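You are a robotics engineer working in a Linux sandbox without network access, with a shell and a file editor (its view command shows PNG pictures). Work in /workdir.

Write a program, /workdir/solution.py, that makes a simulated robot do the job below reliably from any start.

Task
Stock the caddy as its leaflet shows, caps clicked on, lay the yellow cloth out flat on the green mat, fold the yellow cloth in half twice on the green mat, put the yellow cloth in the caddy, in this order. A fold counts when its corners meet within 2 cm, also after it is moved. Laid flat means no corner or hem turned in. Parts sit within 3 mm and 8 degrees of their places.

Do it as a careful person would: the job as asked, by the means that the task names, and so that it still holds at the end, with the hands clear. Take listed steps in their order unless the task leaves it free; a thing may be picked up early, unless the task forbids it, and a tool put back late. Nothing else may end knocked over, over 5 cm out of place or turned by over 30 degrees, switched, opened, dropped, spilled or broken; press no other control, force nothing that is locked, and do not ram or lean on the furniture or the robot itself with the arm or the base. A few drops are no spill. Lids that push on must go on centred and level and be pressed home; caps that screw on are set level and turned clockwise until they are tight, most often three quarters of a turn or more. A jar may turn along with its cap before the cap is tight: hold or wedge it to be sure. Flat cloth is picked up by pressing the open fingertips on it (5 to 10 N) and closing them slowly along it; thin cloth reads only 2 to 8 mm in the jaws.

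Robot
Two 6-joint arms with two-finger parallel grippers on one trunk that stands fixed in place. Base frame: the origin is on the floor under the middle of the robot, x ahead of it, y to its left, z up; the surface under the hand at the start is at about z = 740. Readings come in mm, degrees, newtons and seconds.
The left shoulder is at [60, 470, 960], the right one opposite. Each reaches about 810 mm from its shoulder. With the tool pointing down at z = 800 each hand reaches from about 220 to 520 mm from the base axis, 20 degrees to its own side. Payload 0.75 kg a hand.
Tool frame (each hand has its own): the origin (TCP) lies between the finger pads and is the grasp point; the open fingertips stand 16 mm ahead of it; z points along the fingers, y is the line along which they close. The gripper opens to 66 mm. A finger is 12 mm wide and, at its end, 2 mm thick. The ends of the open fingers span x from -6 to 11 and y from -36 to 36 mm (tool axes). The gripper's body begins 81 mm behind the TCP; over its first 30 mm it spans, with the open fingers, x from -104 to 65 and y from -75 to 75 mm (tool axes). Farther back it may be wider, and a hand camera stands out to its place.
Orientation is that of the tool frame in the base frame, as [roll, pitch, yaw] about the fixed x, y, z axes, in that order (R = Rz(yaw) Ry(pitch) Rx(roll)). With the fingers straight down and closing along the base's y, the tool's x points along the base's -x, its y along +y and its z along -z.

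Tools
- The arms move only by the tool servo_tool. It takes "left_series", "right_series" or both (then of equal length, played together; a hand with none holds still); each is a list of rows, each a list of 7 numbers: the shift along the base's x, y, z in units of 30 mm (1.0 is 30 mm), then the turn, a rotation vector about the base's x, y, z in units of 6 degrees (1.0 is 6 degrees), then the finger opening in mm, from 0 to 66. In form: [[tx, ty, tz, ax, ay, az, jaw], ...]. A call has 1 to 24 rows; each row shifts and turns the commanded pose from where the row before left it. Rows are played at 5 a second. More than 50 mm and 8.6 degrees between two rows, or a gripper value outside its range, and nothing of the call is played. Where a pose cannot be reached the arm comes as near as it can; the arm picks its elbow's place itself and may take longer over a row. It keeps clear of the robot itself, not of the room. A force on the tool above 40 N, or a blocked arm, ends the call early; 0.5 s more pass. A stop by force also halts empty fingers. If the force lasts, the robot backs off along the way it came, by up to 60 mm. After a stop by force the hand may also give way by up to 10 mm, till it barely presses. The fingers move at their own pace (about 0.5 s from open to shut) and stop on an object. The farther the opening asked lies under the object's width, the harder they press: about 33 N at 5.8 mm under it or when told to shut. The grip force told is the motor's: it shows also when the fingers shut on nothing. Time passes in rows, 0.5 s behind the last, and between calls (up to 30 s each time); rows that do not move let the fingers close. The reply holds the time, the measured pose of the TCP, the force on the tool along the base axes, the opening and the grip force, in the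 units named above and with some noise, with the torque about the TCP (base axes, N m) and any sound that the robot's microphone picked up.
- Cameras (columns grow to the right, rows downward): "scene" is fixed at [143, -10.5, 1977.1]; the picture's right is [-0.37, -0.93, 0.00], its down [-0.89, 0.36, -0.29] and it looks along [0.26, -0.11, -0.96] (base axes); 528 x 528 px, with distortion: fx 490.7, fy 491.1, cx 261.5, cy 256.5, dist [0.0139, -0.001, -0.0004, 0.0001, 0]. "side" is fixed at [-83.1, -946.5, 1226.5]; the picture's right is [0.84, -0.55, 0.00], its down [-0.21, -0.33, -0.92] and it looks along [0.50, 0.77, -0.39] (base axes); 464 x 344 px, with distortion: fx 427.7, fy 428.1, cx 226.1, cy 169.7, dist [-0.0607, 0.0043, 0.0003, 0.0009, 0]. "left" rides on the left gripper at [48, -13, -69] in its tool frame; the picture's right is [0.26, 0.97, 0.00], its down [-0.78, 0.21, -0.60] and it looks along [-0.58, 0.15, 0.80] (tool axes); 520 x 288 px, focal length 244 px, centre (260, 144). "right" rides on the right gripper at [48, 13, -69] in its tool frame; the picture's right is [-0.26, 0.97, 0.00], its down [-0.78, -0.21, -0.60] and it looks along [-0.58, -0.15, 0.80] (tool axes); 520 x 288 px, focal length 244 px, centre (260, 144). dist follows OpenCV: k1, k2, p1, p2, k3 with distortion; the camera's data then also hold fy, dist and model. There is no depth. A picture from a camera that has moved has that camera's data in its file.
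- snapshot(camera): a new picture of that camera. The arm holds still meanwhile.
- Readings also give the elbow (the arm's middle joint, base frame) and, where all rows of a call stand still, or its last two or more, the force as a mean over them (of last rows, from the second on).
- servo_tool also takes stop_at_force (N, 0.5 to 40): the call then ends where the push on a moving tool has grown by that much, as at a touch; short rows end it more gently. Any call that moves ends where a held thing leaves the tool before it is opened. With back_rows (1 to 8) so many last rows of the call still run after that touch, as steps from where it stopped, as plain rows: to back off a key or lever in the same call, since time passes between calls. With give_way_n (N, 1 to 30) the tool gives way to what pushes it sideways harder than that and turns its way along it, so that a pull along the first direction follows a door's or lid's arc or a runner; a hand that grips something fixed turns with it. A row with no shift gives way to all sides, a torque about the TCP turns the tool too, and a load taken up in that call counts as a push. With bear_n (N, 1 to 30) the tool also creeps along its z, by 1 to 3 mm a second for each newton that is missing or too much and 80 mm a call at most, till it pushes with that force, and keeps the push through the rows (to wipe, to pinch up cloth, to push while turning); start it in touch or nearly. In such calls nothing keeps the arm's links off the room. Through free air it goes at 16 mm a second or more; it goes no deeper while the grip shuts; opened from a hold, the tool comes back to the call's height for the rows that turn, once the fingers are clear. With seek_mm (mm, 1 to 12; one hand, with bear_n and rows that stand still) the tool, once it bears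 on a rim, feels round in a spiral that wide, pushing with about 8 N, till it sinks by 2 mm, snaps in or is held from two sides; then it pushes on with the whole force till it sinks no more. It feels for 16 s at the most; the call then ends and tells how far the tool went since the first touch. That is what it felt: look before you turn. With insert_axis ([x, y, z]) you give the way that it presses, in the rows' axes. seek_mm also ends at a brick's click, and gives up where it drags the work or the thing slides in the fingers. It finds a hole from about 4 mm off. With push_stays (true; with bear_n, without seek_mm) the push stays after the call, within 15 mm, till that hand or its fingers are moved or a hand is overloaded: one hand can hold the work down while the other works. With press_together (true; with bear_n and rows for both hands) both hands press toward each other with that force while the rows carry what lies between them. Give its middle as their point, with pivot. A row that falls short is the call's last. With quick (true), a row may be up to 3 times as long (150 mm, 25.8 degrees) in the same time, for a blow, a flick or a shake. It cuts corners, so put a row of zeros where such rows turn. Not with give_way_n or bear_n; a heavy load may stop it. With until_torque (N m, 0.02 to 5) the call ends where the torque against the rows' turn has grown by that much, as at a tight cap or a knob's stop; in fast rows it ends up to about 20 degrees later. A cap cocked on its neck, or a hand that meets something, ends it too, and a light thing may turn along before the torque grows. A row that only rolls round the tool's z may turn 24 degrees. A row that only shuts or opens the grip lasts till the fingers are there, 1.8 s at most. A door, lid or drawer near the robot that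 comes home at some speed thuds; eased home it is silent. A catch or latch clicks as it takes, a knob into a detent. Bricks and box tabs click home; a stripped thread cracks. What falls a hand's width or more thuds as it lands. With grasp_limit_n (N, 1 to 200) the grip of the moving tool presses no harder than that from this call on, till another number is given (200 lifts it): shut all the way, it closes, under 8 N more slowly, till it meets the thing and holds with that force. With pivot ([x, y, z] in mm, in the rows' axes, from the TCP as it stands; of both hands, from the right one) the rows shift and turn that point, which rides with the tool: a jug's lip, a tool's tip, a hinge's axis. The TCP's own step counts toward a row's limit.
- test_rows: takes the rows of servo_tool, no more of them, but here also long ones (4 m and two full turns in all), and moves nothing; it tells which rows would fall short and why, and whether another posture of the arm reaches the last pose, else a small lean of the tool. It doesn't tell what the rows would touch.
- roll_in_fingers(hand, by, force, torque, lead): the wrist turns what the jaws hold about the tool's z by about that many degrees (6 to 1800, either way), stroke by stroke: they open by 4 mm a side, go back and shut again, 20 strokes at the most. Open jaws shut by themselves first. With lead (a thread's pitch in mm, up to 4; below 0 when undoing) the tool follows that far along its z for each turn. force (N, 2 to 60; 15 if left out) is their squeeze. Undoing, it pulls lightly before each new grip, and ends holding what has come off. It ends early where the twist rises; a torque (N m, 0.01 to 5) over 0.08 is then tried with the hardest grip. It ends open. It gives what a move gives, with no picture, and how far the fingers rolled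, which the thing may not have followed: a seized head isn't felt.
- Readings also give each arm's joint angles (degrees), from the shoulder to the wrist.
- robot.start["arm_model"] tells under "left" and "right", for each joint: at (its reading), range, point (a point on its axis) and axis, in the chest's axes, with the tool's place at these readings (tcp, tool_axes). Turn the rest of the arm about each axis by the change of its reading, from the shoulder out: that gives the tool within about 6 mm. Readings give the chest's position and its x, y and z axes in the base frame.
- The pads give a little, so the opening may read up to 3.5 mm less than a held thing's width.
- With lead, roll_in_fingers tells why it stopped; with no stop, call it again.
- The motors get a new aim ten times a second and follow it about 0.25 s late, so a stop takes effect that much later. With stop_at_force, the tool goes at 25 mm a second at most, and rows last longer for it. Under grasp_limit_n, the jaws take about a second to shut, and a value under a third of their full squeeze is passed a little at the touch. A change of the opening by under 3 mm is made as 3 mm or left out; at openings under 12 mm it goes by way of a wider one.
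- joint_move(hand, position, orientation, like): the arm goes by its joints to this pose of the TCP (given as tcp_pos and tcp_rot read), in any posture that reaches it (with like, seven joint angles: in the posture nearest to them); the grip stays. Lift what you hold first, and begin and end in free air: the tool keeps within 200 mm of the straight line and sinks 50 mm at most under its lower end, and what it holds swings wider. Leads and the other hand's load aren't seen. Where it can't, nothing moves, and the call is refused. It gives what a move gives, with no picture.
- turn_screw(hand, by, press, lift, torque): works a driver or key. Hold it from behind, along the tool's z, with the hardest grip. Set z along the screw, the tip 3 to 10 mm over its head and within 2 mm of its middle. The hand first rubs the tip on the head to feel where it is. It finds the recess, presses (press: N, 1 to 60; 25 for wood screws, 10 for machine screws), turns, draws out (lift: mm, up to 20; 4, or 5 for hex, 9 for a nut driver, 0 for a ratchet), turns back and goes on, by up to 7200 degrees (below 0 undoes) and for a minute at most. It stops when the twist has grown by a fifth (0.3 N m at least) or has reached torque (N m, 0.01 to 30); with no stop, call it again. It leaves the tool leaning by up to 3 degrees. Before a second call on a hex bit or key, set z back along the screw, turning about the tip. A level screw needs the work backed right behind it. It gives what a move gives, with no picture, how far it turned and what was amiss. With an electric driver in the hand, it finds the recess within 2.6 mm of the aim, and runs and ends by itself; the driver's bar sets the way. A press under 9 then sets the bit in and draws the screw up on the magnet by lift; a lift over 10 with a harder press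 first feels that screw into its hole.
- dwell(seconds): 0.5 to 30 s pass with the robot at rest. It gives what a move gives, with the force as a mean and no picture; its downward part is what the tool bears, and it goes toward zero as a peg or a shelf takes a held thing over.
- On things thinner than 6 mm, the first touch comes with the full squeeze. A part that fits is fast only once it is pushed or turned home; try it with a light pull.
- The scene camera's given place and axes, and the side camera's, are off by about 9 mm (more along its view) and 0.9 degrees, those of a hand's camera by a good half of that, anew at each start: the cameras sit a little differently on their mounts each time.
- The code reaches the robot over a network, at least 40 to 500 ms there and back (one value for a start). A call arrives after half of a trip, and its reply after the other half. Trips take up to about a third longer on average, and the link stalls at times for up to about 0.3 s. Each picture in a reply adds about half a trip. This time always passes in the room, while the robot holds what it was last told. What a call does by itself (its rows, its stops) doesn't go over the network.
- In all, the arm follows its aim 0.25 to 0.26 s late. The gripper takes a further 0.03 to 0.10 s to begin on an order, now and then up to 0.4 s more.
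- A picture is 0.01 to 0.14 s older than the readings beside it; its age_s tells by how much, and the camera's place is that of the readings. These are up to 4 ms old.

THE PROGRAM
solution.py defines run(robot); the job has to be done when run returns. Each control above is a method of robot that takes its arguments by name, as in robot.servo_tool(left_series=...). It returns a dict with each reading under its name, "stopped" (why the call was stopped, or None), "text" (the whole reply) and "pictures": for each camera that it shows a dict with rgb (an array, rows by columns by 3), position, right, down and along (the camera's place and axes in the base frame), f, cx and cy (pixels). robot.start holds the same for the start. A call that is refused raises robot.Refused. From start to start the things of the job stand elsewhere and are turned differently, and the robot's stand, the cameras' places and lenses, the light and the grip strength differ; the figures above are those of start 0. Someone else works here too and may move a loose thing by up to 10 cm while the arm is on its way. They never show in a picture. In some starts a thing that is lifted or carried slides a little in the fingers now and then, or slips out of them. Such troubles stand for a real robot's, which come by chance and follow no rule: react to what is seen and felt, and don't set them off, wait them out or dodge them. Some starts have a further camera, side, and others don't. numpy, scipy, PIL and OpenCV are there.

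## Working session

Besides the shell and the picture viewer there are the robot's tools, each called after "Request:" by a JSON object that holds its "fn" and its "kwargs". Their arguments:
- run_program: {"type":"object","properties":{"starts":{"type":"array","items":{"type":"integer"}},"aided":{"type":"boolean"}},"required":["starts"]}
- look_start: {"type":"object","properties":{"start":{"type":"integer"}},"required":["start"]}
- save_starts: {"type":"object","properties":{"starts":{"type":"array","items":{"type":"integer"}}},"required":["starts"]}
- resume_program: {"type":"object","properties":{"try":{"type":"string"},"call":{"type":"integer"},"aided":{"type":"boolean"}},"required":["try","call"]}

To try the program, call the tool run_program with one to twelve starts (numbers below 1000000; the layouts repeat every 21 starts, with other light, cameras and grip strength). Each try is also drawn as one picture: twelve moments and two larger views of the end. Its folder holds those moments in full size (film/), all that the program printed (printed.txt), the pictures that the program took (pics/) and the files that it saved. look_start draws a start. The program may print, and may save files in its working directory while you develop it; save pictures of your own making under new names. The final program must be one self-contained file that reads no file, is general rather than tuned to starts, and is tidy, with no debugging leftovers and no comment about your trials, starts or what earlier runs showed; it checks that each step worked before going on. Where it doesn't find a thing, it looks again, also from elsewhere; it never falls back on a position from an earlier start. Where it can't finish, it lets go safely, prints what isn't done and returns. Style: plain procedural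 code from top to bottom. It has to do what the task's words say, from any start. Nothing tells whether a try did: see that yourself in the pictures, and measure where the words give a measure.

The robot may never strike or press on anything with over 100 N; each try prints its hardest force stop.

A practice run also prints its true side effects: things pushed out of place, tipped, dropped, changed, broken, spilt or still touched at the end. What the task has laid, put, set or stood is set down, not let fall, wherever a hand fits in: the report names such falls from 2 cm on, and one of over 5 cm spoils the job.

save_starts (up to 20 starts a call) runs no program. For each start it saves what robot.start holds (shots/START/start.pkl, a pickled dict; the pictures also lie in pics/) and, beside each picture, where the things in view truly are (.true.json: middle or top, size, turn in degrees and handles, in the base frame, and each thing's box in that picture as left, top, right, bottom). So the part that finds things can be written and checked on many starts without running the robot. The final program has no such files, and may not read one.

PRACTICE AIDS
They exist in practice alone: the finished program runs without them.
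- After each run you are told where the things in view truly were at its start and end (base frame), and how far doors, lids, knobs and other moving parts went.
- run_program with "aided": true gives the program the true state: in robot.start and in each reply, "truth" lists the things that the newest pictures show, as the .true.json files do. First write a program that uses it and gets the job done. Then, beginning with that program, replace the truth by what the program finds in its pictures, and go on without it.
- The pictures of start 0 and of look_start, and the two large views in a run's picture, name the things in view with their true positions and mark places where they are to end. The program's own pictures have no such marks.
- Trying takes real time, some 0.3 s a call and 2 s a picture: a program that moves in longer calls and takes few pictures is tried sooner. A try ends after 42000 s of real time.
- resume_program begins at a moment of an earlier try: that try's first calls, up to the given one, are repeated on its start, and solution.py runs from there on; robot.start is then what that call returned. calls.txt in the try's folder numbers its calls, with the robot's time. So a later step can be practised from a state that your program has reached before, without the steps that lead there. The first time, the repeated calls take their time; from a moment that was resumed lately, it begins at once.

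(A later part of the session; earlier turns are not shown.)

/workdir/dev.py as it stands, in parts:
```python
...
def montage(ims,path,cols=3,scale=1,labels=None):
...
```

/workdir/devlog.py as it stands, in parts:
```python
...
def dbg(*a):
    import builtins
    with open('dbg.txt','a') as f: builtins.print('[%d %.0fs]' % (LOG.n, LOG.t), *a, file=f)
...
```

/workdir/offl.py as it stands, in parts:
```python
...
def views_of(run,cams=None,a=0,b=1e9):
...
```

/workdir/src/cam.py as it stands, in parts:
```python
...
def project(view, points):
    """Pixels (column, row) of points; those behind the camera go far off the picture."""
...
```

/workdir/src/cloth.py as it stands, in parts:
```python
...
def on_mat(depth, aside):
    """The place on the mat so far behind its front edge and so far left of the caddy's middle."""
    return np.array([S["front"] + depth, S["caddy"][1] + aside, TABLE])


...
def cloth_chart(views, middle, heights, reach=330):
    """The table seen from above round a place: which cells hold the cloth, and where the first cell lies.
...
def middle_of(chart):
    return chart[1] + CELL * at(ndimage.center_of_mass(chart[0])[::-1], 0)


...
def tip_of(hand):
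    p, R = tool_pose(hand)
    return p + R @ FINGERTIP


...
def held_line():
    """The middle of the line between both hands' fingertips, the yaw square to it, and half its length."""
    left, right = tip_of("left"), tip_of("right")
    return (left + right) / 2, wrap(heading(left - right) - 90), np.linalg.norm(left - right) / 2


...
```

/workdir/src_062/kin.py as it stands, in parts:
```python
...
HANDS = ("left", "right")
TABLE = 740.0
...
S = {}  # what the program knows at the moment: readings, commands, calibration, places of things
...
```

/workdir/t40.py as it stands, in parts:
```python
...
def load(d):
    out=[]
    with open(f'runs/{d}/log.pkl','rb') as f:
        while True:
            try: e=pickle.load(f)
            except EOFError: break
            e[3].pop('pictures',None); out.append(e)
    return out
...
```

```bash
cd /workdir && cat t68.py; python3 t68.py 053 054 062 | cut -c1-220
```

```text
import sys,re,glob,ast,numpy as np
for r in sys.argv[1:]:
  for d in sorted(glob.glob(f'runs/{r}_start*')):
    L=open(d+'/dbg.txt').read().split('\n');order=None;ev=[];w=[];sc='';f1=None;tipo=''
    for i,l in enumerate(L):
        m=re.match(r'\[(\d+) \d+s\] (see \d+|FOLD\d|END|hang|open|over|pinched) (\[\[.*?\]\]) ([\d.]+) ([\d.]+)',l)
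        if ' pinch ' in l and f1 is not None: w.append(re.findall(r'\), ([\d.]+)\)',l)[0])
        if 'scooped' in l: sc=' '.join(l.split('scooped')[1].split())
        if '  lean ' in l: tipo=' '.join(l.split('lean')[1].split('end')[0].split())
        if not m: continue
        c=np.array(ast.literal_eval(m[3]),float)
        if m[2].startswith('see'):
            mid=c.mean(0);order=[int(np.argmax((c-mid)@v)) for v in ([-1,1,0],[1,1,0],[1,-1,0],[-1,-1,0])];ev=[];w=[];f1=None
        elif m[2]=='FOLD1': f1=c[order]
        elif m[2]=='FOLD2':
            c=c[order];ev.append(' '.join('%d,%d'%tuple((c[k]-c[0])[:2]) for k in (1,2,3))+' t%d'%(float(m[5])-740))
    if f1 is not None: print(f'{d[5:]:12}',order,'F1 L %d,%d R %d,%d'%(*(f1[1]-f1[0])[:2],*(f1[3]-f1[2])[:2]),'|',tipo,w,sc,'|',' -> '.join(ev))
053_start43  [1, 2, 3, 0] F1 L 3,2 R -1,-10 | 0 tip [-4.3 34.9 0. ] ['3.5', '9.4'] [2.7 7. 1. ] | 2,2 -38,-4 -20,8 t24 -> 1,3 -31,-1 -13,7 t25
053_start46  [3, 0, 1, 2] F1 L 3,2 R -6,-3 | 0 tip [ 2.6 32.6 0. ] ['4.8', '4.4'] [3.8 7.6 1.9] | 3,2 2,13 -1,5 t21 -> 2,4 3,5 0,-3 t26
053_start47  [0, 3, 2, 1] F1 L -2,-5 R -1,-1 | 0 tip [ 1.9 33.3 0. ] ['4.5', '10.4'] [-0.3 7.7 -0.7] | 2,1 6,4 7,-4 t18 -> 0,2 2,1 5,-16 t24
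053_start48  [3, 0, 1, 2] F1 L -1,0 R 3,-8 | 0 tip [ 5.4 37.1 0. ] ['4.5', '4.8'] [ 1.5 8.5 -2.2] | -2,1 4,6 5,3 t18 -> -1,2 4,2 5,-2 t21
053_start49  [2, 3, 0, 1] F1 L 8,-5 R -1,6 | 0 tip [ 3.5 36.5 0. ] ['4.2', '11.0'] [ 0.5 9. -0.3] | 4,-3 3,8 -10,-1 t22 -> 2,1 -1,7 -7,-12 t28
053_start50  [1, 2, 3, 0] F1 L 2,-1 R -1,-1 | 0 tip [ 3. 33.8 0. ] ['4.8', '5.1'] [ 0.9 9.6 -0.5] | 2,-2 0,4 -6,3 t20 -> 1,2 1,0 -1,-5 t21
053_start54  [1, 0, 3, 2] F1 L 3,3 R 4,-5 | 0 tip [ 2.5 36. 0. ] ['4.9', '4.1'] [-0.9 9.2 0.3] | 1,4 1,14 2,5 t21 -> 1,5 1,7 3,-3 t20
053_start56  [1, 0, 3, 2] F1 L 7,8 R -2,-3 | 0 tip [ 3.4 36.7 0. ] ['3.6', '4.4'] [ 0.3 9.4 -2.4] | 8,8 16,8 15,2 t17 -> 8,2 16,-3 16,-11 t22
053_start57  [3, 0, 1, 2] F1 L 18,14 R -3,-4 | 0 tip [ 2.8 34.8 0. ] ['7.2', '4.6'] [5.1 6.5 0.5] | 16,16 11,25 9,19 t22 -> 18,16 15,15 14,9 t26
053_start58  [2, 1, 0, 3] F1 L 2,1 R 2,-1 | 0 tip [ 0.8 34.2 0. ] ['7.1', '9.2'] [3.8 7.9 0.8] | 2,0 -7,16 -13,4 t21 -> 1,3 -9,12 -11,-3 t29
053_start61  [3, 0, 1, 2] F1 L 8,9 R -4,-1 | 0 tip [ 3.6 35. 0. ] ['4.4', '4.4'] [8.9 4.4 2.6] | 11,13 15,23 3,15 t24 -> 14,14 15,21 8,16 t26
054_start42  [1, 2, 3, 0] F1 L -16,11 R -1,-6 | 0 tip [ 1.6 35.4 0. ] ['6.1', '4.2'] [5.6 7.3 2.8] | -15,11 -7,21 -6,16 t20 -> -7,8 2,8 2,4 t28
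054_start65  [1, 0, 3, 2] F1 L 15,11 R -3,-7 | 0 tip [ 1.2 35.2 0. ] ['8.6', '4.7'] [1.5 8.7 1. ] | 16,12 -6,5 9,15 t28 -> 1,4 -7,-3 -1,1 t25
054_start69  [0, 3, 2, 1] F1 L 3,-10 R 13,5 | 0 tip [-0.9 34.6 0. ] ['3.2', '10.8'] [ 0.3 8.8 -0. ] | 4,-7 -8,16 0,4 t26 -> 2,-4 -9,11 3,-10 t30
054_start75  [0, 1, 2, 3] F1 L -10,3 R -1,-7 | 0 tip [ 0.5 35.5 0. ] ['8.5', '2.6'] [1.1 8.4 0.2] | -11,8 -13,10 11,-163 t32 -> -11,11 -15,14 19,-138 t51
054_start78  [0, 3, 2, 1] F1 L -29,15 R -8,-10 | 0 tip [ 0.8 35.9 0. ] ['8.7', '2.3'] [2.1 7.1 1.2] | -28,15 -9,13 7,-110 t44 -> -29,20 -12,15 4,-103 t39
054_start79  [2, 1, 0, 3] F1 L 4,-10 R 11,12 | 0 tip [ 1.9 31.9 0. ] ['5.1', '3.5'] [4.7 7.1 1.5] | 4,-12 -20,17 -11,-7 t27 -> 5,-15 -21,15 -6,-13 t31
054_start80  [0, 3, 2, 1] F1 L 3,-2 R -3,3 | 0 tip [ 0.7 35.3 0. ] ['3.0', '10.3'] [ 1.8 9.6 -1.1] | 3,-3 -5,11 -13,-2 t22 -> 1,1 -6,9 -4,-11 t31
054_start83  [3, 0, 1, 2] F1 L 15,12 R -5,-7 | 0 tip [ 1.1 35.9 0. ] ['4.5', '4.8'] [-0.4 8.7 0.3] | 15,12 15,25 12,23 t21 -> 16,12 18,13 18,8 t23
062_start101 [2, 1, 0, 3] F1 L -4,-4 R 0,0 | 0 tip [ 3. 31.4 0. ] ['2.6', '4.9'] [-4.2 9.1 0.9] | -4,-5 -5,15 -13,8 t23 -> -5,1 -4,12 -11,7 t24
062_start87  [3, 0, 1, 2] F1 L -1,3 R -3,-6 | 5 tip [ 3.5 35.4 0. ] ['5.7', '5.5'] [ 0.4 6.9 -1.3] | -1,4 -2,10 -1,7 t19 -> 1,3 3,1 5,-5 t21
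062_start89  [1, 0, 3, 2] F1 L -7,-2 R 2,-3 | 0 tip [ 2.7 35.2 0. ] ['4.4', '4.4'] [ 0.4 6.4 -0.4] | -6,0 3,5 4,2 t20 -> -3,5 4,3 6,0 t22
062_start93  [1, 2, 3, 0] F1 L -1,-4 R 0,3 | 0 tip [ 4.9 33.8 0. ] ['3.9', '4.7'] [-1.5 6.6 -1.1] | 1,-3 1,6 -9,-1 t24 -> 0,0 3,0 0,-8 t22
062_start95  [0, 1, 2, 3] F1 L 5,0 R 0,-1 | 0 tip [ 2.2 35.7 0. ] ['3.1', '4.0'] [2.9 6.8 2.3] | 4,2 -5,22 -7,13 t23 -> 1,3 -5,14 -7,7 t22
062_start96  [0, 3, 2, 1] F1 L 2,-6 R -3,1 | 0 tip [ 3.2 36.2 0. ] ['4.7', '5.2'] [5.4 5.3 0.6] | 1,-3 -1,12 1,5 t22 -> -1,1 -3,8 -3,1 t24
062_start97  [0, 3, 2, 1] F1 L 1,-9 R -1,-3 | 0 tip [ 3. 33.1 0. ] ['8.4', '5.2'] [0. 5.7 0.2] | 1,-5 0,6 0,0 t22 -> -1,-1 -3,6 -3,-1 t24
```

```bash
cd /workdir && cat > t92.py <<'E'
import sys,re,glob,ast,numpy as np
np.set_printoptions(precision=0,suppress=True,linewidth=200)
for r in sys.argv[1:]:
  for d in sorted(glob.glob(f'runs/{r}_start*')):
    f=re.sub(r'\n(?!\[\d+ \d+s\])',' ',open(d+'/dbg.txt').read()).split('\n');flat=None
    for i,l in enumerate(f):
        m=re.match(r'\[(\d+) \d+s\] (see \d+|FOLD\d) (\[\[.*?\]\]) ([\d.]+) ([\d.]+)',l)
        if ' pinch ' in l: pin=re.findall(r"array\(\[(.*?)\]\), ([\d.]+)",l)
        if not m: continue
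        c=np.array(ast.literal_eval(m[3]),float)
        if m[2].startswith('see'):
            mid=c.mean(0);order=[int(np.argmax((c-mid)@v)) for v in ([-1,1,0],[1,1,0],[1,-1,0],[-1,-1,0])];flat=c[order]
        elif m[2]=='FOLD1' and flat is not None:
            g=c[order];NL,FL,FR,NR=flat
            yaw=np.degrees(np.arctan2(*((FL+FR-NL-NR)[1::-1])));yaw2=np.degrees(np.arctan2(*((FL+NL-FR-NR)[1::-1])))-90
            P=[np.array([float(x) for x in p[0].split(',')]) for p in pin]
            dl=np.linalg.norm((P[0]-FL)[:2])-np.linalg.norm((P[0]-NL)[:2]);dr=np.linalg.norm((P[1]-FR)[:2])-np.linalg.norm((P[1]-NR)[:2])
            print(f'{d[5:]:12} {m[1]:>4} mid {flat.mean(0)[:2]} yaw {yaw:3.0f} {yaw2:3.0f} w {pin[0][1]:>4} {pin[1][1]} pinch F-N {dl:3.0f} {dr:3.0f} | F-N: L {(g[1]-g[0])[:2]} R {(g[2]-g[3])[:2]} z {flat[:,2]-740}{g[:,2]-740} y {g[:,1].mean():.0f}',f[i+1].split(']]')[-1]);flat=None
E
python3 t92.py 050 053 054 062
```

```text
050_start1    147 mid [423.  16.] yaw   4   1 w  2.4 2.4 pinch F-N  -6  -3 | F-N: L [1. 9.] R [0. 6.] z [2. 3. 1. 1.][1. 4. 5. 1.] y 109 
050_start10   166 mid [410.  48.] yaw   2   4 w  2.5 2.5 pinch F-N  -8   5 | F-N: L [-12.  -6.] R [1. 2.] z [12. 22.  4.  1.][ 1. 27.  6.  1.] y 112 
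050_start11   151 mid [417. 124.] yaw  -3  -4 w  2.6 2.6 pinch F-N -11   5 | F-N: L [2. 2.] R [2. 2.] z [1. 1. 1. 5.][1. 2. 2. 1.] y 120 
050_start15   137 mid [432.  23.] yaw  -1  -1 w  2.5 2.5 pinch F-N   5  -4 | F-N: L [3. 1.] R [3. 0.] z [1. 1. 1. 1.][1. 3. 4. 1.] y 115 
050_start17   288 mid [464.  -2.] yaw  10  12 w  2.8 2.5 pinch F-N -12  10 | F-N: L [-4. -2.] R [ 26. -23.] z [ 1. 11.  1.  1.][ 2. 12.  4.  8.] y 124 
050_start19   221 mid [398. -10.] yaw  -1  -1 w 11.1 11.2 pinch F-N  -8  -6 | F-N: L [-7. -1.] R [-13.  -5.] z [13.  1. 19.  1.][ 1.  3. 18.  7.] y 120 
050_start2    190 mid [450.  87.] yaw  -6  -5 w  2.5 2.5 pinch F-N   4   9 | F-N: L [  1. -10.] R [ 1. -3.] z [1. 1. 1. 1.][1. 2. 9. 8.] y 115 
050_start3    229 mid [502.  14.] yaw  -0  -3 w  2.6 3.1 pinch F-N   6 -10 | F-N: L [-4.  1.] R [-13.   8.] z [13.  1.  9.  1.][ 1.  9. 14. 11.] y 136 
050_start5    149 mid [433.  33.] yaw  -3   0 w  2.5 2.5 pinch F-N   2  -1 | F-N: L [ -1. -32.] R [1. 0.] z [9. 1. 1. 5.][1. 4. 2. 1.] y 118 
050_start6    128 mid [445.  49.] yaw   0   0 w  2.5 2.5 pinch F-N  -7  -6 | F-N: L [-2. -2.] R [2. 1.] z [1. 9. 2. 1.][ 2. 11.  4.  1.] y 112 
050_start7    158 mid [415.  12.] yaw   1   0 w  2.6 2.6 pinch F-N  -6  -5 | F-N: L [4. 1.] R [2. 5.] z [1. 1. 1. 1.][2. 3. 2. 1.] y 122 
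050_start9    267 mid [444.  48.] yaw  -1  -0 w  2.4 2.4 pinch F-N  -3  -2 | F-N: L [ 2. -6.] R [-2. -2.] z [2. 1. 1. 1.][1. 2. 2. 1.] y 121 
053_start43   786 mid [437.  30.] yaw  -2  -3 w  2.7 2.7 pinch F-N  -3  -1 | F-N: L [3. 2.] R [ 1. 10.] z [ 1.  7. 11.  5.][ 7.  8. 18.  4.] y 119  [-1. -8. -5. -9.]
053_start46   448 mid [442.  38.] yaw  -2  -3 w  2.4 2.4 pinch F-N   3   1 | F-N: L [3. 2.] R [6. 3.] z [1. 5. 4. 6.][2. 4. 6. 3.] y 116  [ -5. -10.  -5.  -8.]
053_start47   467 mid [439.   4.] yaw   1   0 w  2.5 2.5 pinch F-N   3   4 | F-N: L [-2. -5.] R [1. 1.] z [ 1. 11.  7.  1.][ 5. 16.  9.  8.] y 124  [ -5. -10.  -3.  -9.]
053_start48   418 mid [442.  50.] yaw   3   2 w  2.4 2.7 pinch F-N -10  -0 | F-N: L [-1.  0.] R [-3.  8.] z [ 1.  1. 10.  1.][ 4.  6. 15.  5.] y 118  [ -5.  -9.  -8. -11.]
053_start49   461 mid [446.  39.] yaw   0   1 w  2.5 10.0 pinch F-N  -1 -11 | F-N: L [ 8. -5.] R [ 1. -6.] z [9. 1. 1. 1.][1. 1. 2. 1.] y 121  [-3. -5. -7. -7.]
053_start50   575 mid [467.  41.] yaw  -1  -1 w  2.7 2.7 pinch F-N   1  -1 | F-N: L [ 2. -1.] R [1. 1.] z [1. 1. 1. 1.][1. 2. 2. 1.] y 114  [ -5. -10.  -7. -10.]
053_start54   359 mid [442.  38.] yaw   2   1 w  2.6 2.6 pinch F-N  -2  -5 | F-N: L [3. 3.] R [-4.  5.] z [ 1.  1. 13.  1.][ 1.  2. 14.  5.] y 118  [ -6. -10.  -6.  -6.]
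053_start56   467 mid [429.  -8.] yaw  -3  -6 w  2.4 2.4 pinch F-N  -3  -1 | F-N: L [7. 8.] R [2. 3.] z [3. 2. 3. 1.][5. 6. 6. 3.] y 118  [-6. -8. -7. -6.]
053_start57   584 mid [433.  46.] yaw   5   2 w  2.6 2.6 pinch F-N  12  -7 | F-N: L [18. 14.] R [3. 4.] z [1. 1. 1. 2.][8. 5. 2. 1.] y 114  [-3. -8. -5. -7.]
053_start58   439 mid [491.  22.] yaw  -5  -6 w  2.7 2.7 pinch F-N  -8  -9 | F-N: L [2. 1.] R [-2.  1.] z [4. 8. 1. 2.][ 1. 12.  3.  1.] y 120  [ -5.  -9.  -5. -10.]
053_start61   404 mid [439. -11.] yaw  -3  -1 w  2.6 2.6 pinch F-N -13   5 | F-N: L [ -6. -12.] R [ 0. -3.] z [ 1. 18.  1.  2.][ 1. 24.  3.  1.] y 115  [ -3. -11.  -4.  -9.]
053_start61   899 mid [433. -10.] yaw  -1  -1 w  2.6 2.6 pinch F-N  -7  -2 | F-N: L [8. 9.] R [4. 1.] z [1. 1. 1. 1.][11.  8.  2.  1.] y 116  [-2. -9. -5. -8.]
054_start42   138 mid [478. -26.] yaw  -1  -2 w  2.5 2.5 pinch F-N  -6  -1 | F-N: L [-16.  11.] R [1. 6.] z [ 5. 10.  1.  1.][1. 9. 3. 1.] y 117  [ 1. -9. -7. -3.]
054_start65   265 mid [432.  86.] yaw  -5  -7 w  2.7 2.7 pinch F-N  -1  -1 | F-N: L [15. 11.] R [3. 7.] z [ 7. 10.  1.  9.][ 1. 13.  8.  4.] y 114  [-5. -5. -9. -5.]
054_start69   297 mid [443.  40.] yaw  -0  -1 w  2.6 2.6 pinch F-N  -1   1 | F-N: L [  3. -10.] R [-13.  -5.] z [1. 9. 1. 1.][ 6. 16.  2.  6.] y 111  [ -1. -10.  -5.  -5.]
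054_start75   173 mid [427.  22.] yaw   3   2 w  3.5 2.6 pinch F-N  -8  -3 | F-N: L [-10.   3.] R [1. 7.] z [ 1. 11.  1.  1.][ 1. 11.  3.  3.] y 118  [ 5. -8. -8. -9.]
054_start78   314 mid [436.  11.] yaw   1   2 w  2.7 2.7 pinch F-N -12   6 | F-N: L [-29.  15.] R [ 8. 10.] z [5. 4. 1. 1.][1. 5. 3. 9.] y 119  [ 3. -6.  0. -2.]
054_start79   227 mid [428.  24.] yaw  -2  -2 w  2.7 2.4 pinch F-N   2  -6 | F-N: L [  4. -10.] R [-11. -12.] z [ 2. 10.  2. 12.][ 1. 13.  3.  1.] y 114  [ 3. -5. -4.  4.]
054_start80   235 mid [438.  26.] yaw  -3  -2 w  2.7 2.7 pinch F-N  -6  -6 | F-N: L [ 3. -2.] R [ 3. -3.] z [1. 1. 1. 1.][2. 2. 2. 1.] y 119  [ -5. -11.  -6.  -6.]
054_start83   327 mid [443.  17.] yaw  -2  -3 w  2.5 2.5 pinch F-N  -3  -4 | F-N: L [15. 12.] R [5. 7.] z [1. 1. 1. 1.][4. 2. 1. 1.] y 118  [ -1. -10.  -6.  -8.]
062_start101  614 mid [427.  30.] yaw  -9  -6 w  3.2 2.6 pinch F-N  -6   7 | F-N: L [  4. -14.] R [ 0. -5.] z [1. 7. 1. 9.][ 2. 10.  3.  1.] y 119  [-2. -8. -8. -9.]
062_start101  788 mid [457.   1.] yaw  -3  -3 w  2.6 2.6 pinch F-N  -3   1 | F-N: L [-4. -4.] R [0. 0.] z [1. 8. 1. 7.][ 1. 11.  3.  1.] y 116  [ -4. -10.  -5.  -8.]
062_start102  571 mid [421. -15.] yaw  -2  -0 w  4.8 2.5 pinch F-N  -0   5 | F-N: L [ 13. -15.] R [  2. -10.] z [4. 1. 1. 2.][1. 2. 5. 1.] y 127  [  4.  -3. -12.  -2.]
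062_start102  671 mid [467. -17.] yaw  -0   1 w  2.7 2.7 pinch F-N  -2  -4 | F-N: L [ 22. -14.] R [  2. -14.] z [1. 7. 6. 2.][1. 6. 7. 1.] y 128  [-1. -2. -6. -4.]
062_start84   472 mid [454. -26.] yaw  -1   0 w  3.8 2.6 pinch F-N  -3  -3 | F-N: L [  8. -19.] R [-14. -14.] z [ 1.  4. 10.  2.][ 1.  7. 12.  1.] y 108  [-0. -7. -7.  8.]
062_start84   598 mid [404. -25.] yaw   2   3 w  2.5 2.6 pinch F-N  -2   2 | F-N: L [ 36. -14.] R [  5. -12.] z [1. 1. 4. 1.][2. 1. 8. 1.] y 112  [-1. -5.  6. -3.]
062_start84   766 mid [410. -18.] yaw   1   3 w  2.5 2.6 pinch F-N  -7   2 | F-N: L [16. -1.] R [ 2. -5.] z [1. 1. 4. 1.][12.  7.  5.  1.] y 116  [ -5.  -5. -12.  -6.]
062_start85   491 mid [446.  21.] yaw  -1   0 w  2.6 2.6 pinch F-N  -1   4 | F-N: L [ 1. -1.] R [ 2. -3.] z [ 2.  1.  1. 11.][1. 2. 5. 1.] y 111  [ -4. -11.  -4.  -9.]
062_start85   848 mid [406.  22.] yaw  -6  -5 w  2.6 2.6 pinch F-N  -4   2 | F-N: L [-4. -9.] R [2. 2.] z [1. 9. 2. 1.][ 1. 12.  7.  7.] y 109  [-5. -9. -7. -6.]
062_start87   565 mid [504.  28.] yaw  -3  -4 w  2.5 2.5 pinch F-N  -3   4 | F-N: L [-1.  3.] R [3. 6.] z [1. 6. 2. 3.][3. 5. 3. 1.] y 135  [-6. -9. -6. -9.]
062_start89   562 mid [470.  -0.] yaw   3   4 w  2.6 2.6 pinch F-N  10  19 | F-N: L [ 0. 15.] R [35. 14.] z [ 1.  1.  4. 10.][3. 1. 1. 1.] y 124  [-2. -1.  9. -6.]
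062_start89   911 mid [436.  14.] yaw   1   0 w  2.6 2.6 pinch F-N   2  -2 | F-N: L [-7. -2.] R [-2.  3.] z [ 8. 11.  1.  3.][ 1. 14.  3.  1.] y 122  [ -5.  -2. -10.  -8.]
062_start93   417 mid [422.  30.] yaw   5   6 w  2.3 2.3 pinch F-N  -1   4 | F-N: L [-1. -4.] R [ 0. -3.] z [5. 9. 2. 1.][ 1. 12.  6.  1.] y 119  [-5. -8. -6. -7.]
062_start95   442 mid [448. 118.] yaw  -4  -5 w  2.5 2.5 pinch F-N  -4  -0 | F-N: L [5. 0.] R [0. 1.] z [1. 1. 3. 1.][1. 3. 5. 3.] y 122  [-6. -9. -7. -7.]
062_start96   542 mid [409.  26.] yaw   1   2 w  2.5 2.5 pinch F-N  -2  -5 | F-N: L [ 2. -6.] R [ 3. -1.] z [1. 1. 1. 1.][1. 4. 2. 1.] y 115  [-6. -8. -7. -6.]
062_start97   438 mid [450.  26.] yaw  -0   0 w  2.6 2.6 pinch F-N  -5  -1 | F-N: L [ 1. -9.] R [1. 3.] z [1. 9. 7. 2.][ 1. 11.  8.  1.] y 114  [ -6.  -7.  -7. -10.]
062_start98   458 mid [420.  26.] yaw  -1   0 w  2.6 2.6 pinch F-N  11   7 | F-N: L [ 0. -2.] R [ 2. -2.] z [1. 6. 1. 1.][1. 9. 4. 1.] y 117  [ -6.  -7.  -7. -10.]
062_start98   782 mid [415.  38.] yaw   3   3 w  2.6 2.6 pinch F-N   5   5 | F-N: L [10. 12.] R [0. 1.] z [ 6. 12.  1.  1.][ 1. 17.  3.  1.] y 114  [ -5.  -9.  -5. -13.]
```

```bash
cd /workdir && cat > t93.py <<'E'
from offl import *
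import sys
for a in sys.argv[1:]:
    run,n=a.split('@');n=int(n)
    views_of('runs/'+run,['none'])
    L=load('runs/'+run);print(a)
    for i,name,kw,rep in L:
        if n-13<=i<=n-6 and name=='servo_tool':
            S['reading']=rep
            print('  ',i,len(kw.get('left_series',[])),[(tip_of(h)-[0,0,740]).round(0).astype(int).tolist() for h in HANDS],[rep[h+'_gripper_width'] for h in HANDS],round(held_line()[2]*2),rep['stopped'])
E
python3 t93.py 062_start84@472 062_start84@598 062_start102@671 062_start85@491 062_start96@542 062_start95@442
```

```text
062_start84@472
   459 12 [[454, 105, 1], [456, -156, 1]] [3.9, 2.6] 261 None
   460 2 [[454, 105, 1], [456, -156, 1]] [3.8, 2.6] 261 None
   461 15 [[506, 249, 144], [503, -17, 145]] [2.6, 2.6] 266 None
   462 15 [[299, 248, 33], [297, -20, 20]] [2.5, 2.6] 268 None
   465 4 [[298, 249, 32], [297, -22, 20]] [33.5, 33.5] 271 None
   466 2 [[290, 251, 55], [289, -23, 42]] [33.5, 33.5] 274 None
062_start84@598
   585 12 [[399, 112, 2], [410, -157, 1]] [43.6, 43.4] 269 stopped in row 1 (right hand): the held thing left the tool; the commanded pose is now the measured one
   586 2 [[398, 111, 2], [410, -157, 2]] [2.5, 2.6] 268 None
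   587 16 [[505, 250, 150], [504, -19, 142]] [2.5, 2.6] 269 None
   588 16 [[297, 251, 25], [298, -24, 22]] [2.5, 2.6] 275 None
   591 4 [[296, 251, 25], [297, -25, 22]] [34.2, 34.3] 276 None
   592 2 [[288, 254, 48], [290, -26, 46]] [34.2, 34.3] 280 None
062_start102@671
   658 12 [[466, 112, 2], [471, -155, -3]] [2.7, 2.7] 267 None
   659 2 [[466, 112, 2], [471, -155, -3]] [2.7, 2.7] 267 None
   660 15 [[519, 254, 144], [521, -13, 149]] [2.7, 2.7] 267 None
   661 16 [[312, 257, 31], [308, -17, 20]] [2.7, 2.7] 274 None
   664 4 [[310, 259, 30], [308, -19, 19]] [34.4, 33.6] 278 None
   665 2 [[302, 262, 54], [303, -21, 41]] [34.4, 33.6] 283 None
062_start85@491
   478 12 [[447, 156, -1], [444, -116, -1]] [4.0, 5.3] 272 stopped in row 11 (right hand): the held thing left the tool; the commanded pose is now the measured one
   479 2 [[447, 156, 0], [444, -116, -1]] [2.6, 2.6] 271 None
   480 13 [[497, 247, 146], [497, -25, 146]] [2.6, 2.6] 272 None
   481 16 [[288, 249, 29], [289, -28, 21]] [2.6, 2.6] 277 None
   484 4 [[286, 250, 28], [290, -29, 21]] [34.3, 34.1] 279 None
   485 2 [[279, 254, 52], [280, -30, 44]] [34.3, 34.1] 284 None
062_start96@542
   529 12 [[406, 163, -1], [415, -104, -1]] [2.5, 2.5] 267 None
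   530 2 [[406, 163, -1], [415, -104, -1]] [2.5, 2.5] 267 None
   531 14 [[509, 247, 148], [508, -17, 149]] [2.5, 2.5] 264 None
   532 16 [[296, 252, 26], [296, -22, 21]] [2.5, 2.5] 273 None
   535 4 [[295, 254, 25], [294, -21, 21]] [33.5, 33.7] 275 None
   536 2 [[287, 256, 49], [290, -29, 42]] [33.5, 33.7] 285 None
062_start95@442
   429 12 [[463, 254, -1], [437, -7, 1]] [2.5, 2.5] 262 None
   430 2 [[463, 254, -1], [437, -7, 1]] [2.5, 2.5] 262 None
   431 11 [[508, 259, 150], [510, -6, 148]] [2.5, 2.5] 265 None
   432 16 [[302, 259, 25], [300, -7, 24]] [2.5, 2.5] 266 None
   435 4 [[301, 260, 25], [299, -9, 22]] [33.4, 33.4] 269 None
   436 2 [[293, 263, 47], [293, -8, 46]] [33.4, 33.4] 271 None
```

```bash
cd /workdir && cat > t94.py <<'E'
from offl import *
import sys
ims=[];lab=[]
for a in sys.argv[1:]:
    run,n=a.split('@');n=int(n)
    V,_=views_of('runs/'+run,['left','right','scene','side'],n-12,n)
    side=[v for v in V if v['name']=='side'][-1]
    vs=[v for v in V if v['name'] in HANDS][-2:]
    mid=middle_of(cloth_chart(vs,on_mat(100,400),(6,)))
    for v in vs:
        st=np.arange(-200,200,0.8);sx=np.arange(-110,110,0.8)
        pl=np.dstack([*np.meshgrid(mid[0]-sx,mid[1]-st,indexing='ij'),np.full((len(sx),len(st)),TABLE+5)])
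        px=project(v,pl).astype(np.float32)
        ims.append(cv2.remap(v['rgb'],px,None,cv2.INTER_CUBIC));lab.append(a)
    c=project(side,mid).astype(int)
    ims.append(cv2.resize(np.pad(side['rgb'],((200,200),(200,200),(0,0)))[c[1]+200-45:c[1]+200+45,c[0]+200-83:c[0]+200+83],(500,275),interpolation=cv2.INTER_CUBIC));lab.append('')
montage(ims,'v/a.jpg',cols=3,labels=lab)
E
python3 t94.py 062_start84@472 062_start84@598 062_start102@571 062_start102@671 062_start89@562
```

```text
(no output)
```

View /workdir/v/a.jpg

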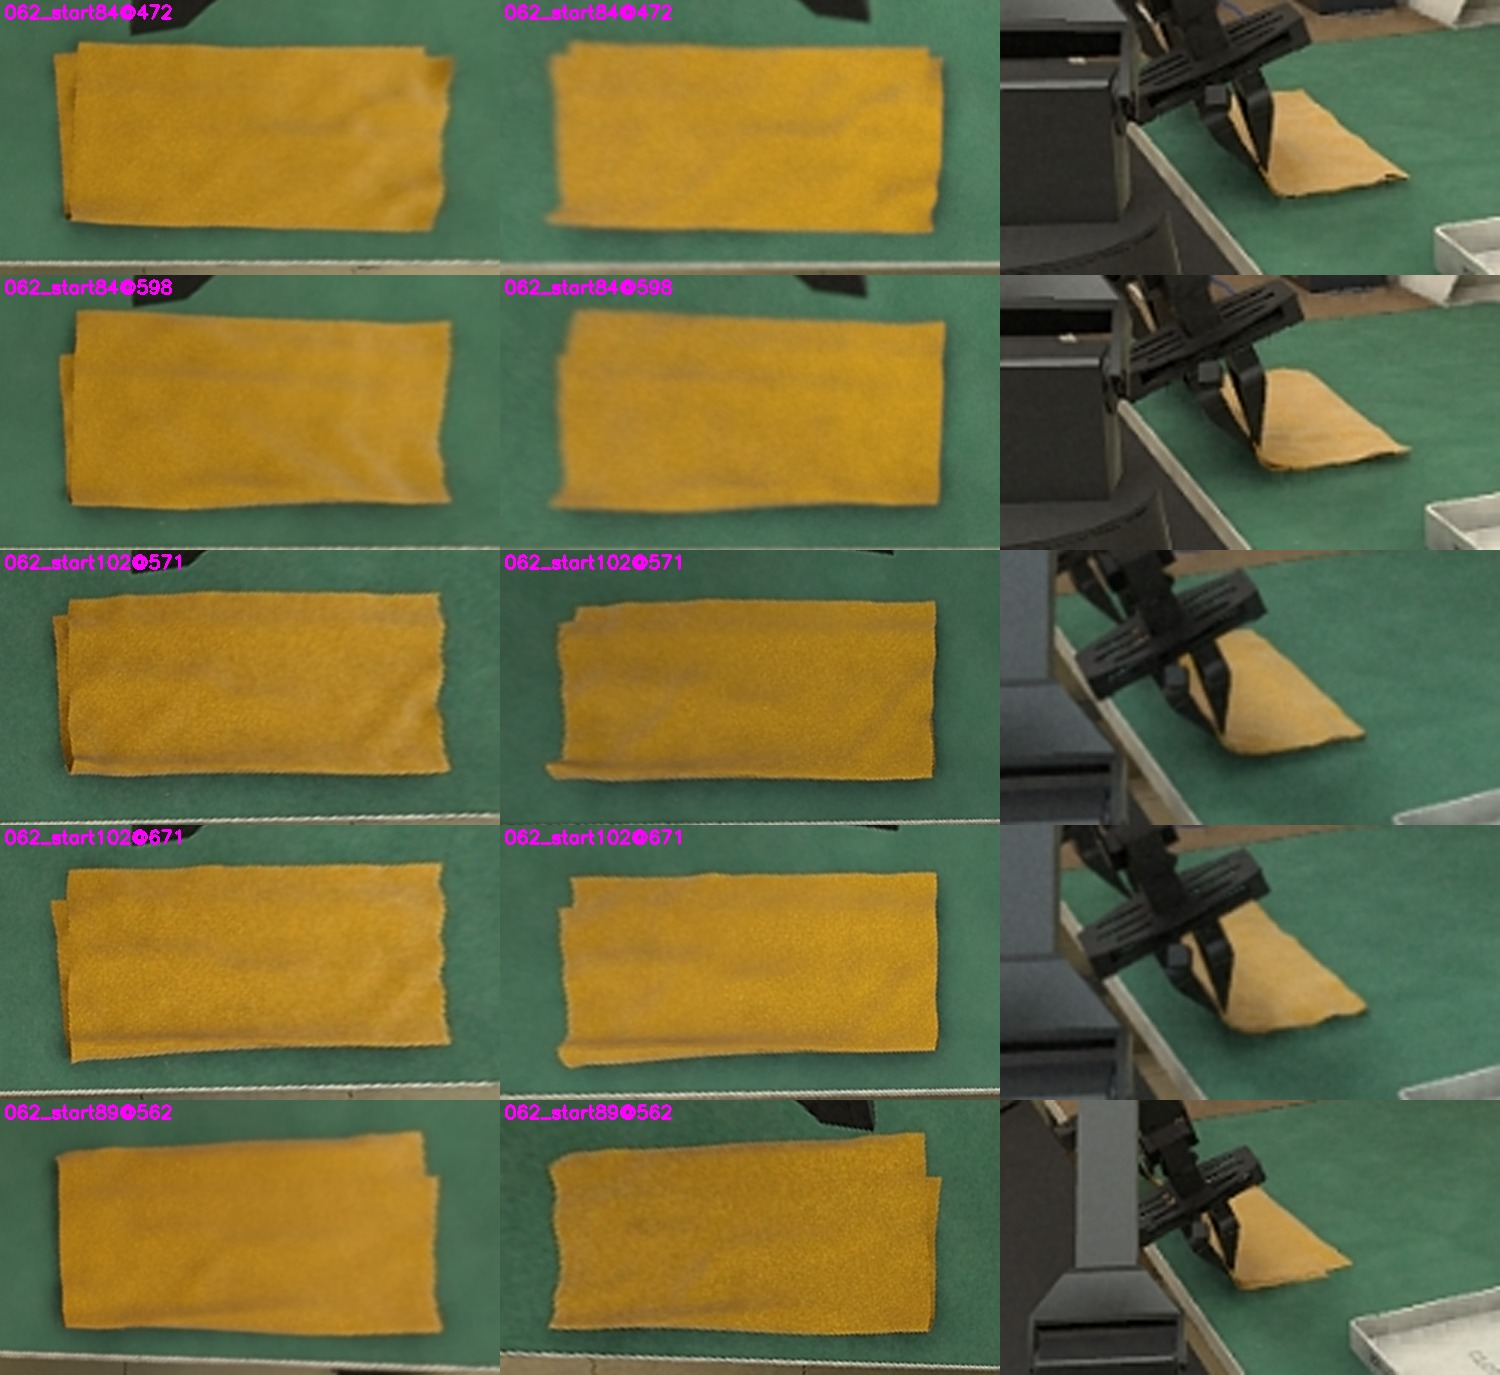

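```bash
cd /workdir && cat > t95.py <<'E'
from offl import *
import sys,re,ast,pickle
out=[]
for d in [x for r in sys.argv[1:] for x in sorted(glob.glob(f'runs/{r}_start*'))]:
    f=re.sub(r'\n(?!\[\d+ \d+s\])',' ',open(d+'/dbg.txt').read()).split('\n');flat=None;ev=[]
    for i,l in enumerate(f):
        m=re.match(r'\[(\d+) \d+s\] (see \d+|FOLD\d) (\[\[.*?\]\]) ([\d.]+) ([\d.]+)',l)
        if ' pinch ' in l: pin=re.findall(r"array\(\[(.*?)\]\), ([\d.]+)",l);pn=int(l[1:].split()[0])
        if not m: continue
        c=np.array(ast.literal_eval(m[3]),float)
        if m[2].startswith('see'):
            mid=c.mean(0);order=[int(np.argmax((c-mid)@v)) for v in ([-1,1,0],[1,1,0],[1,-1,0],[-1,-1,0])];flat=c[order];sn=int(m[1])
        elif m[2]=='FOLD1' and flat is not None:
            ev.append(dict(run=d[5:],sn=sn,pn=pn,flat=flat,fold=c[order],tips=[np.array([float(x) for x in p[0].split(',')]) for p in pin],w=[float(p[1]) for p in pin]));flat=None
    if not ev: continue
    V,_=views_of(d,['left','right','scene'])
    for e in ev:
        vs=[v for v in V if v['n']<=e['sn']];k=max(i for i,v in enumerate(vs) if v['name']=='scene')
        e['views']=vs[k:];e['hover']=[v for v in V if e['sn']<v['n']<=e['pn']]
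        e['S']={k:v for k,v in S.items() if k!='robot'}
        out.append(e)
pickle.dump(out,open('fold1.pkl','wb'));print(len(out))
ims=[];lab=[]
for e in out:
    if e['run'] in('062_start84','062_start102','062_start96'):
        for v in e['hover']: ims.append(np.ascontiguousarray((v['rgb']*(0.5+0.5*v['free'][...,None])).astype(np.uint8)[::-1,::-1]));lab.append(e['run']+v['name'])
montage(ims,'v/a.jpg',cols=2,labels=lab)
E
python3 t95.py 053 054 062
```

```text
38
```

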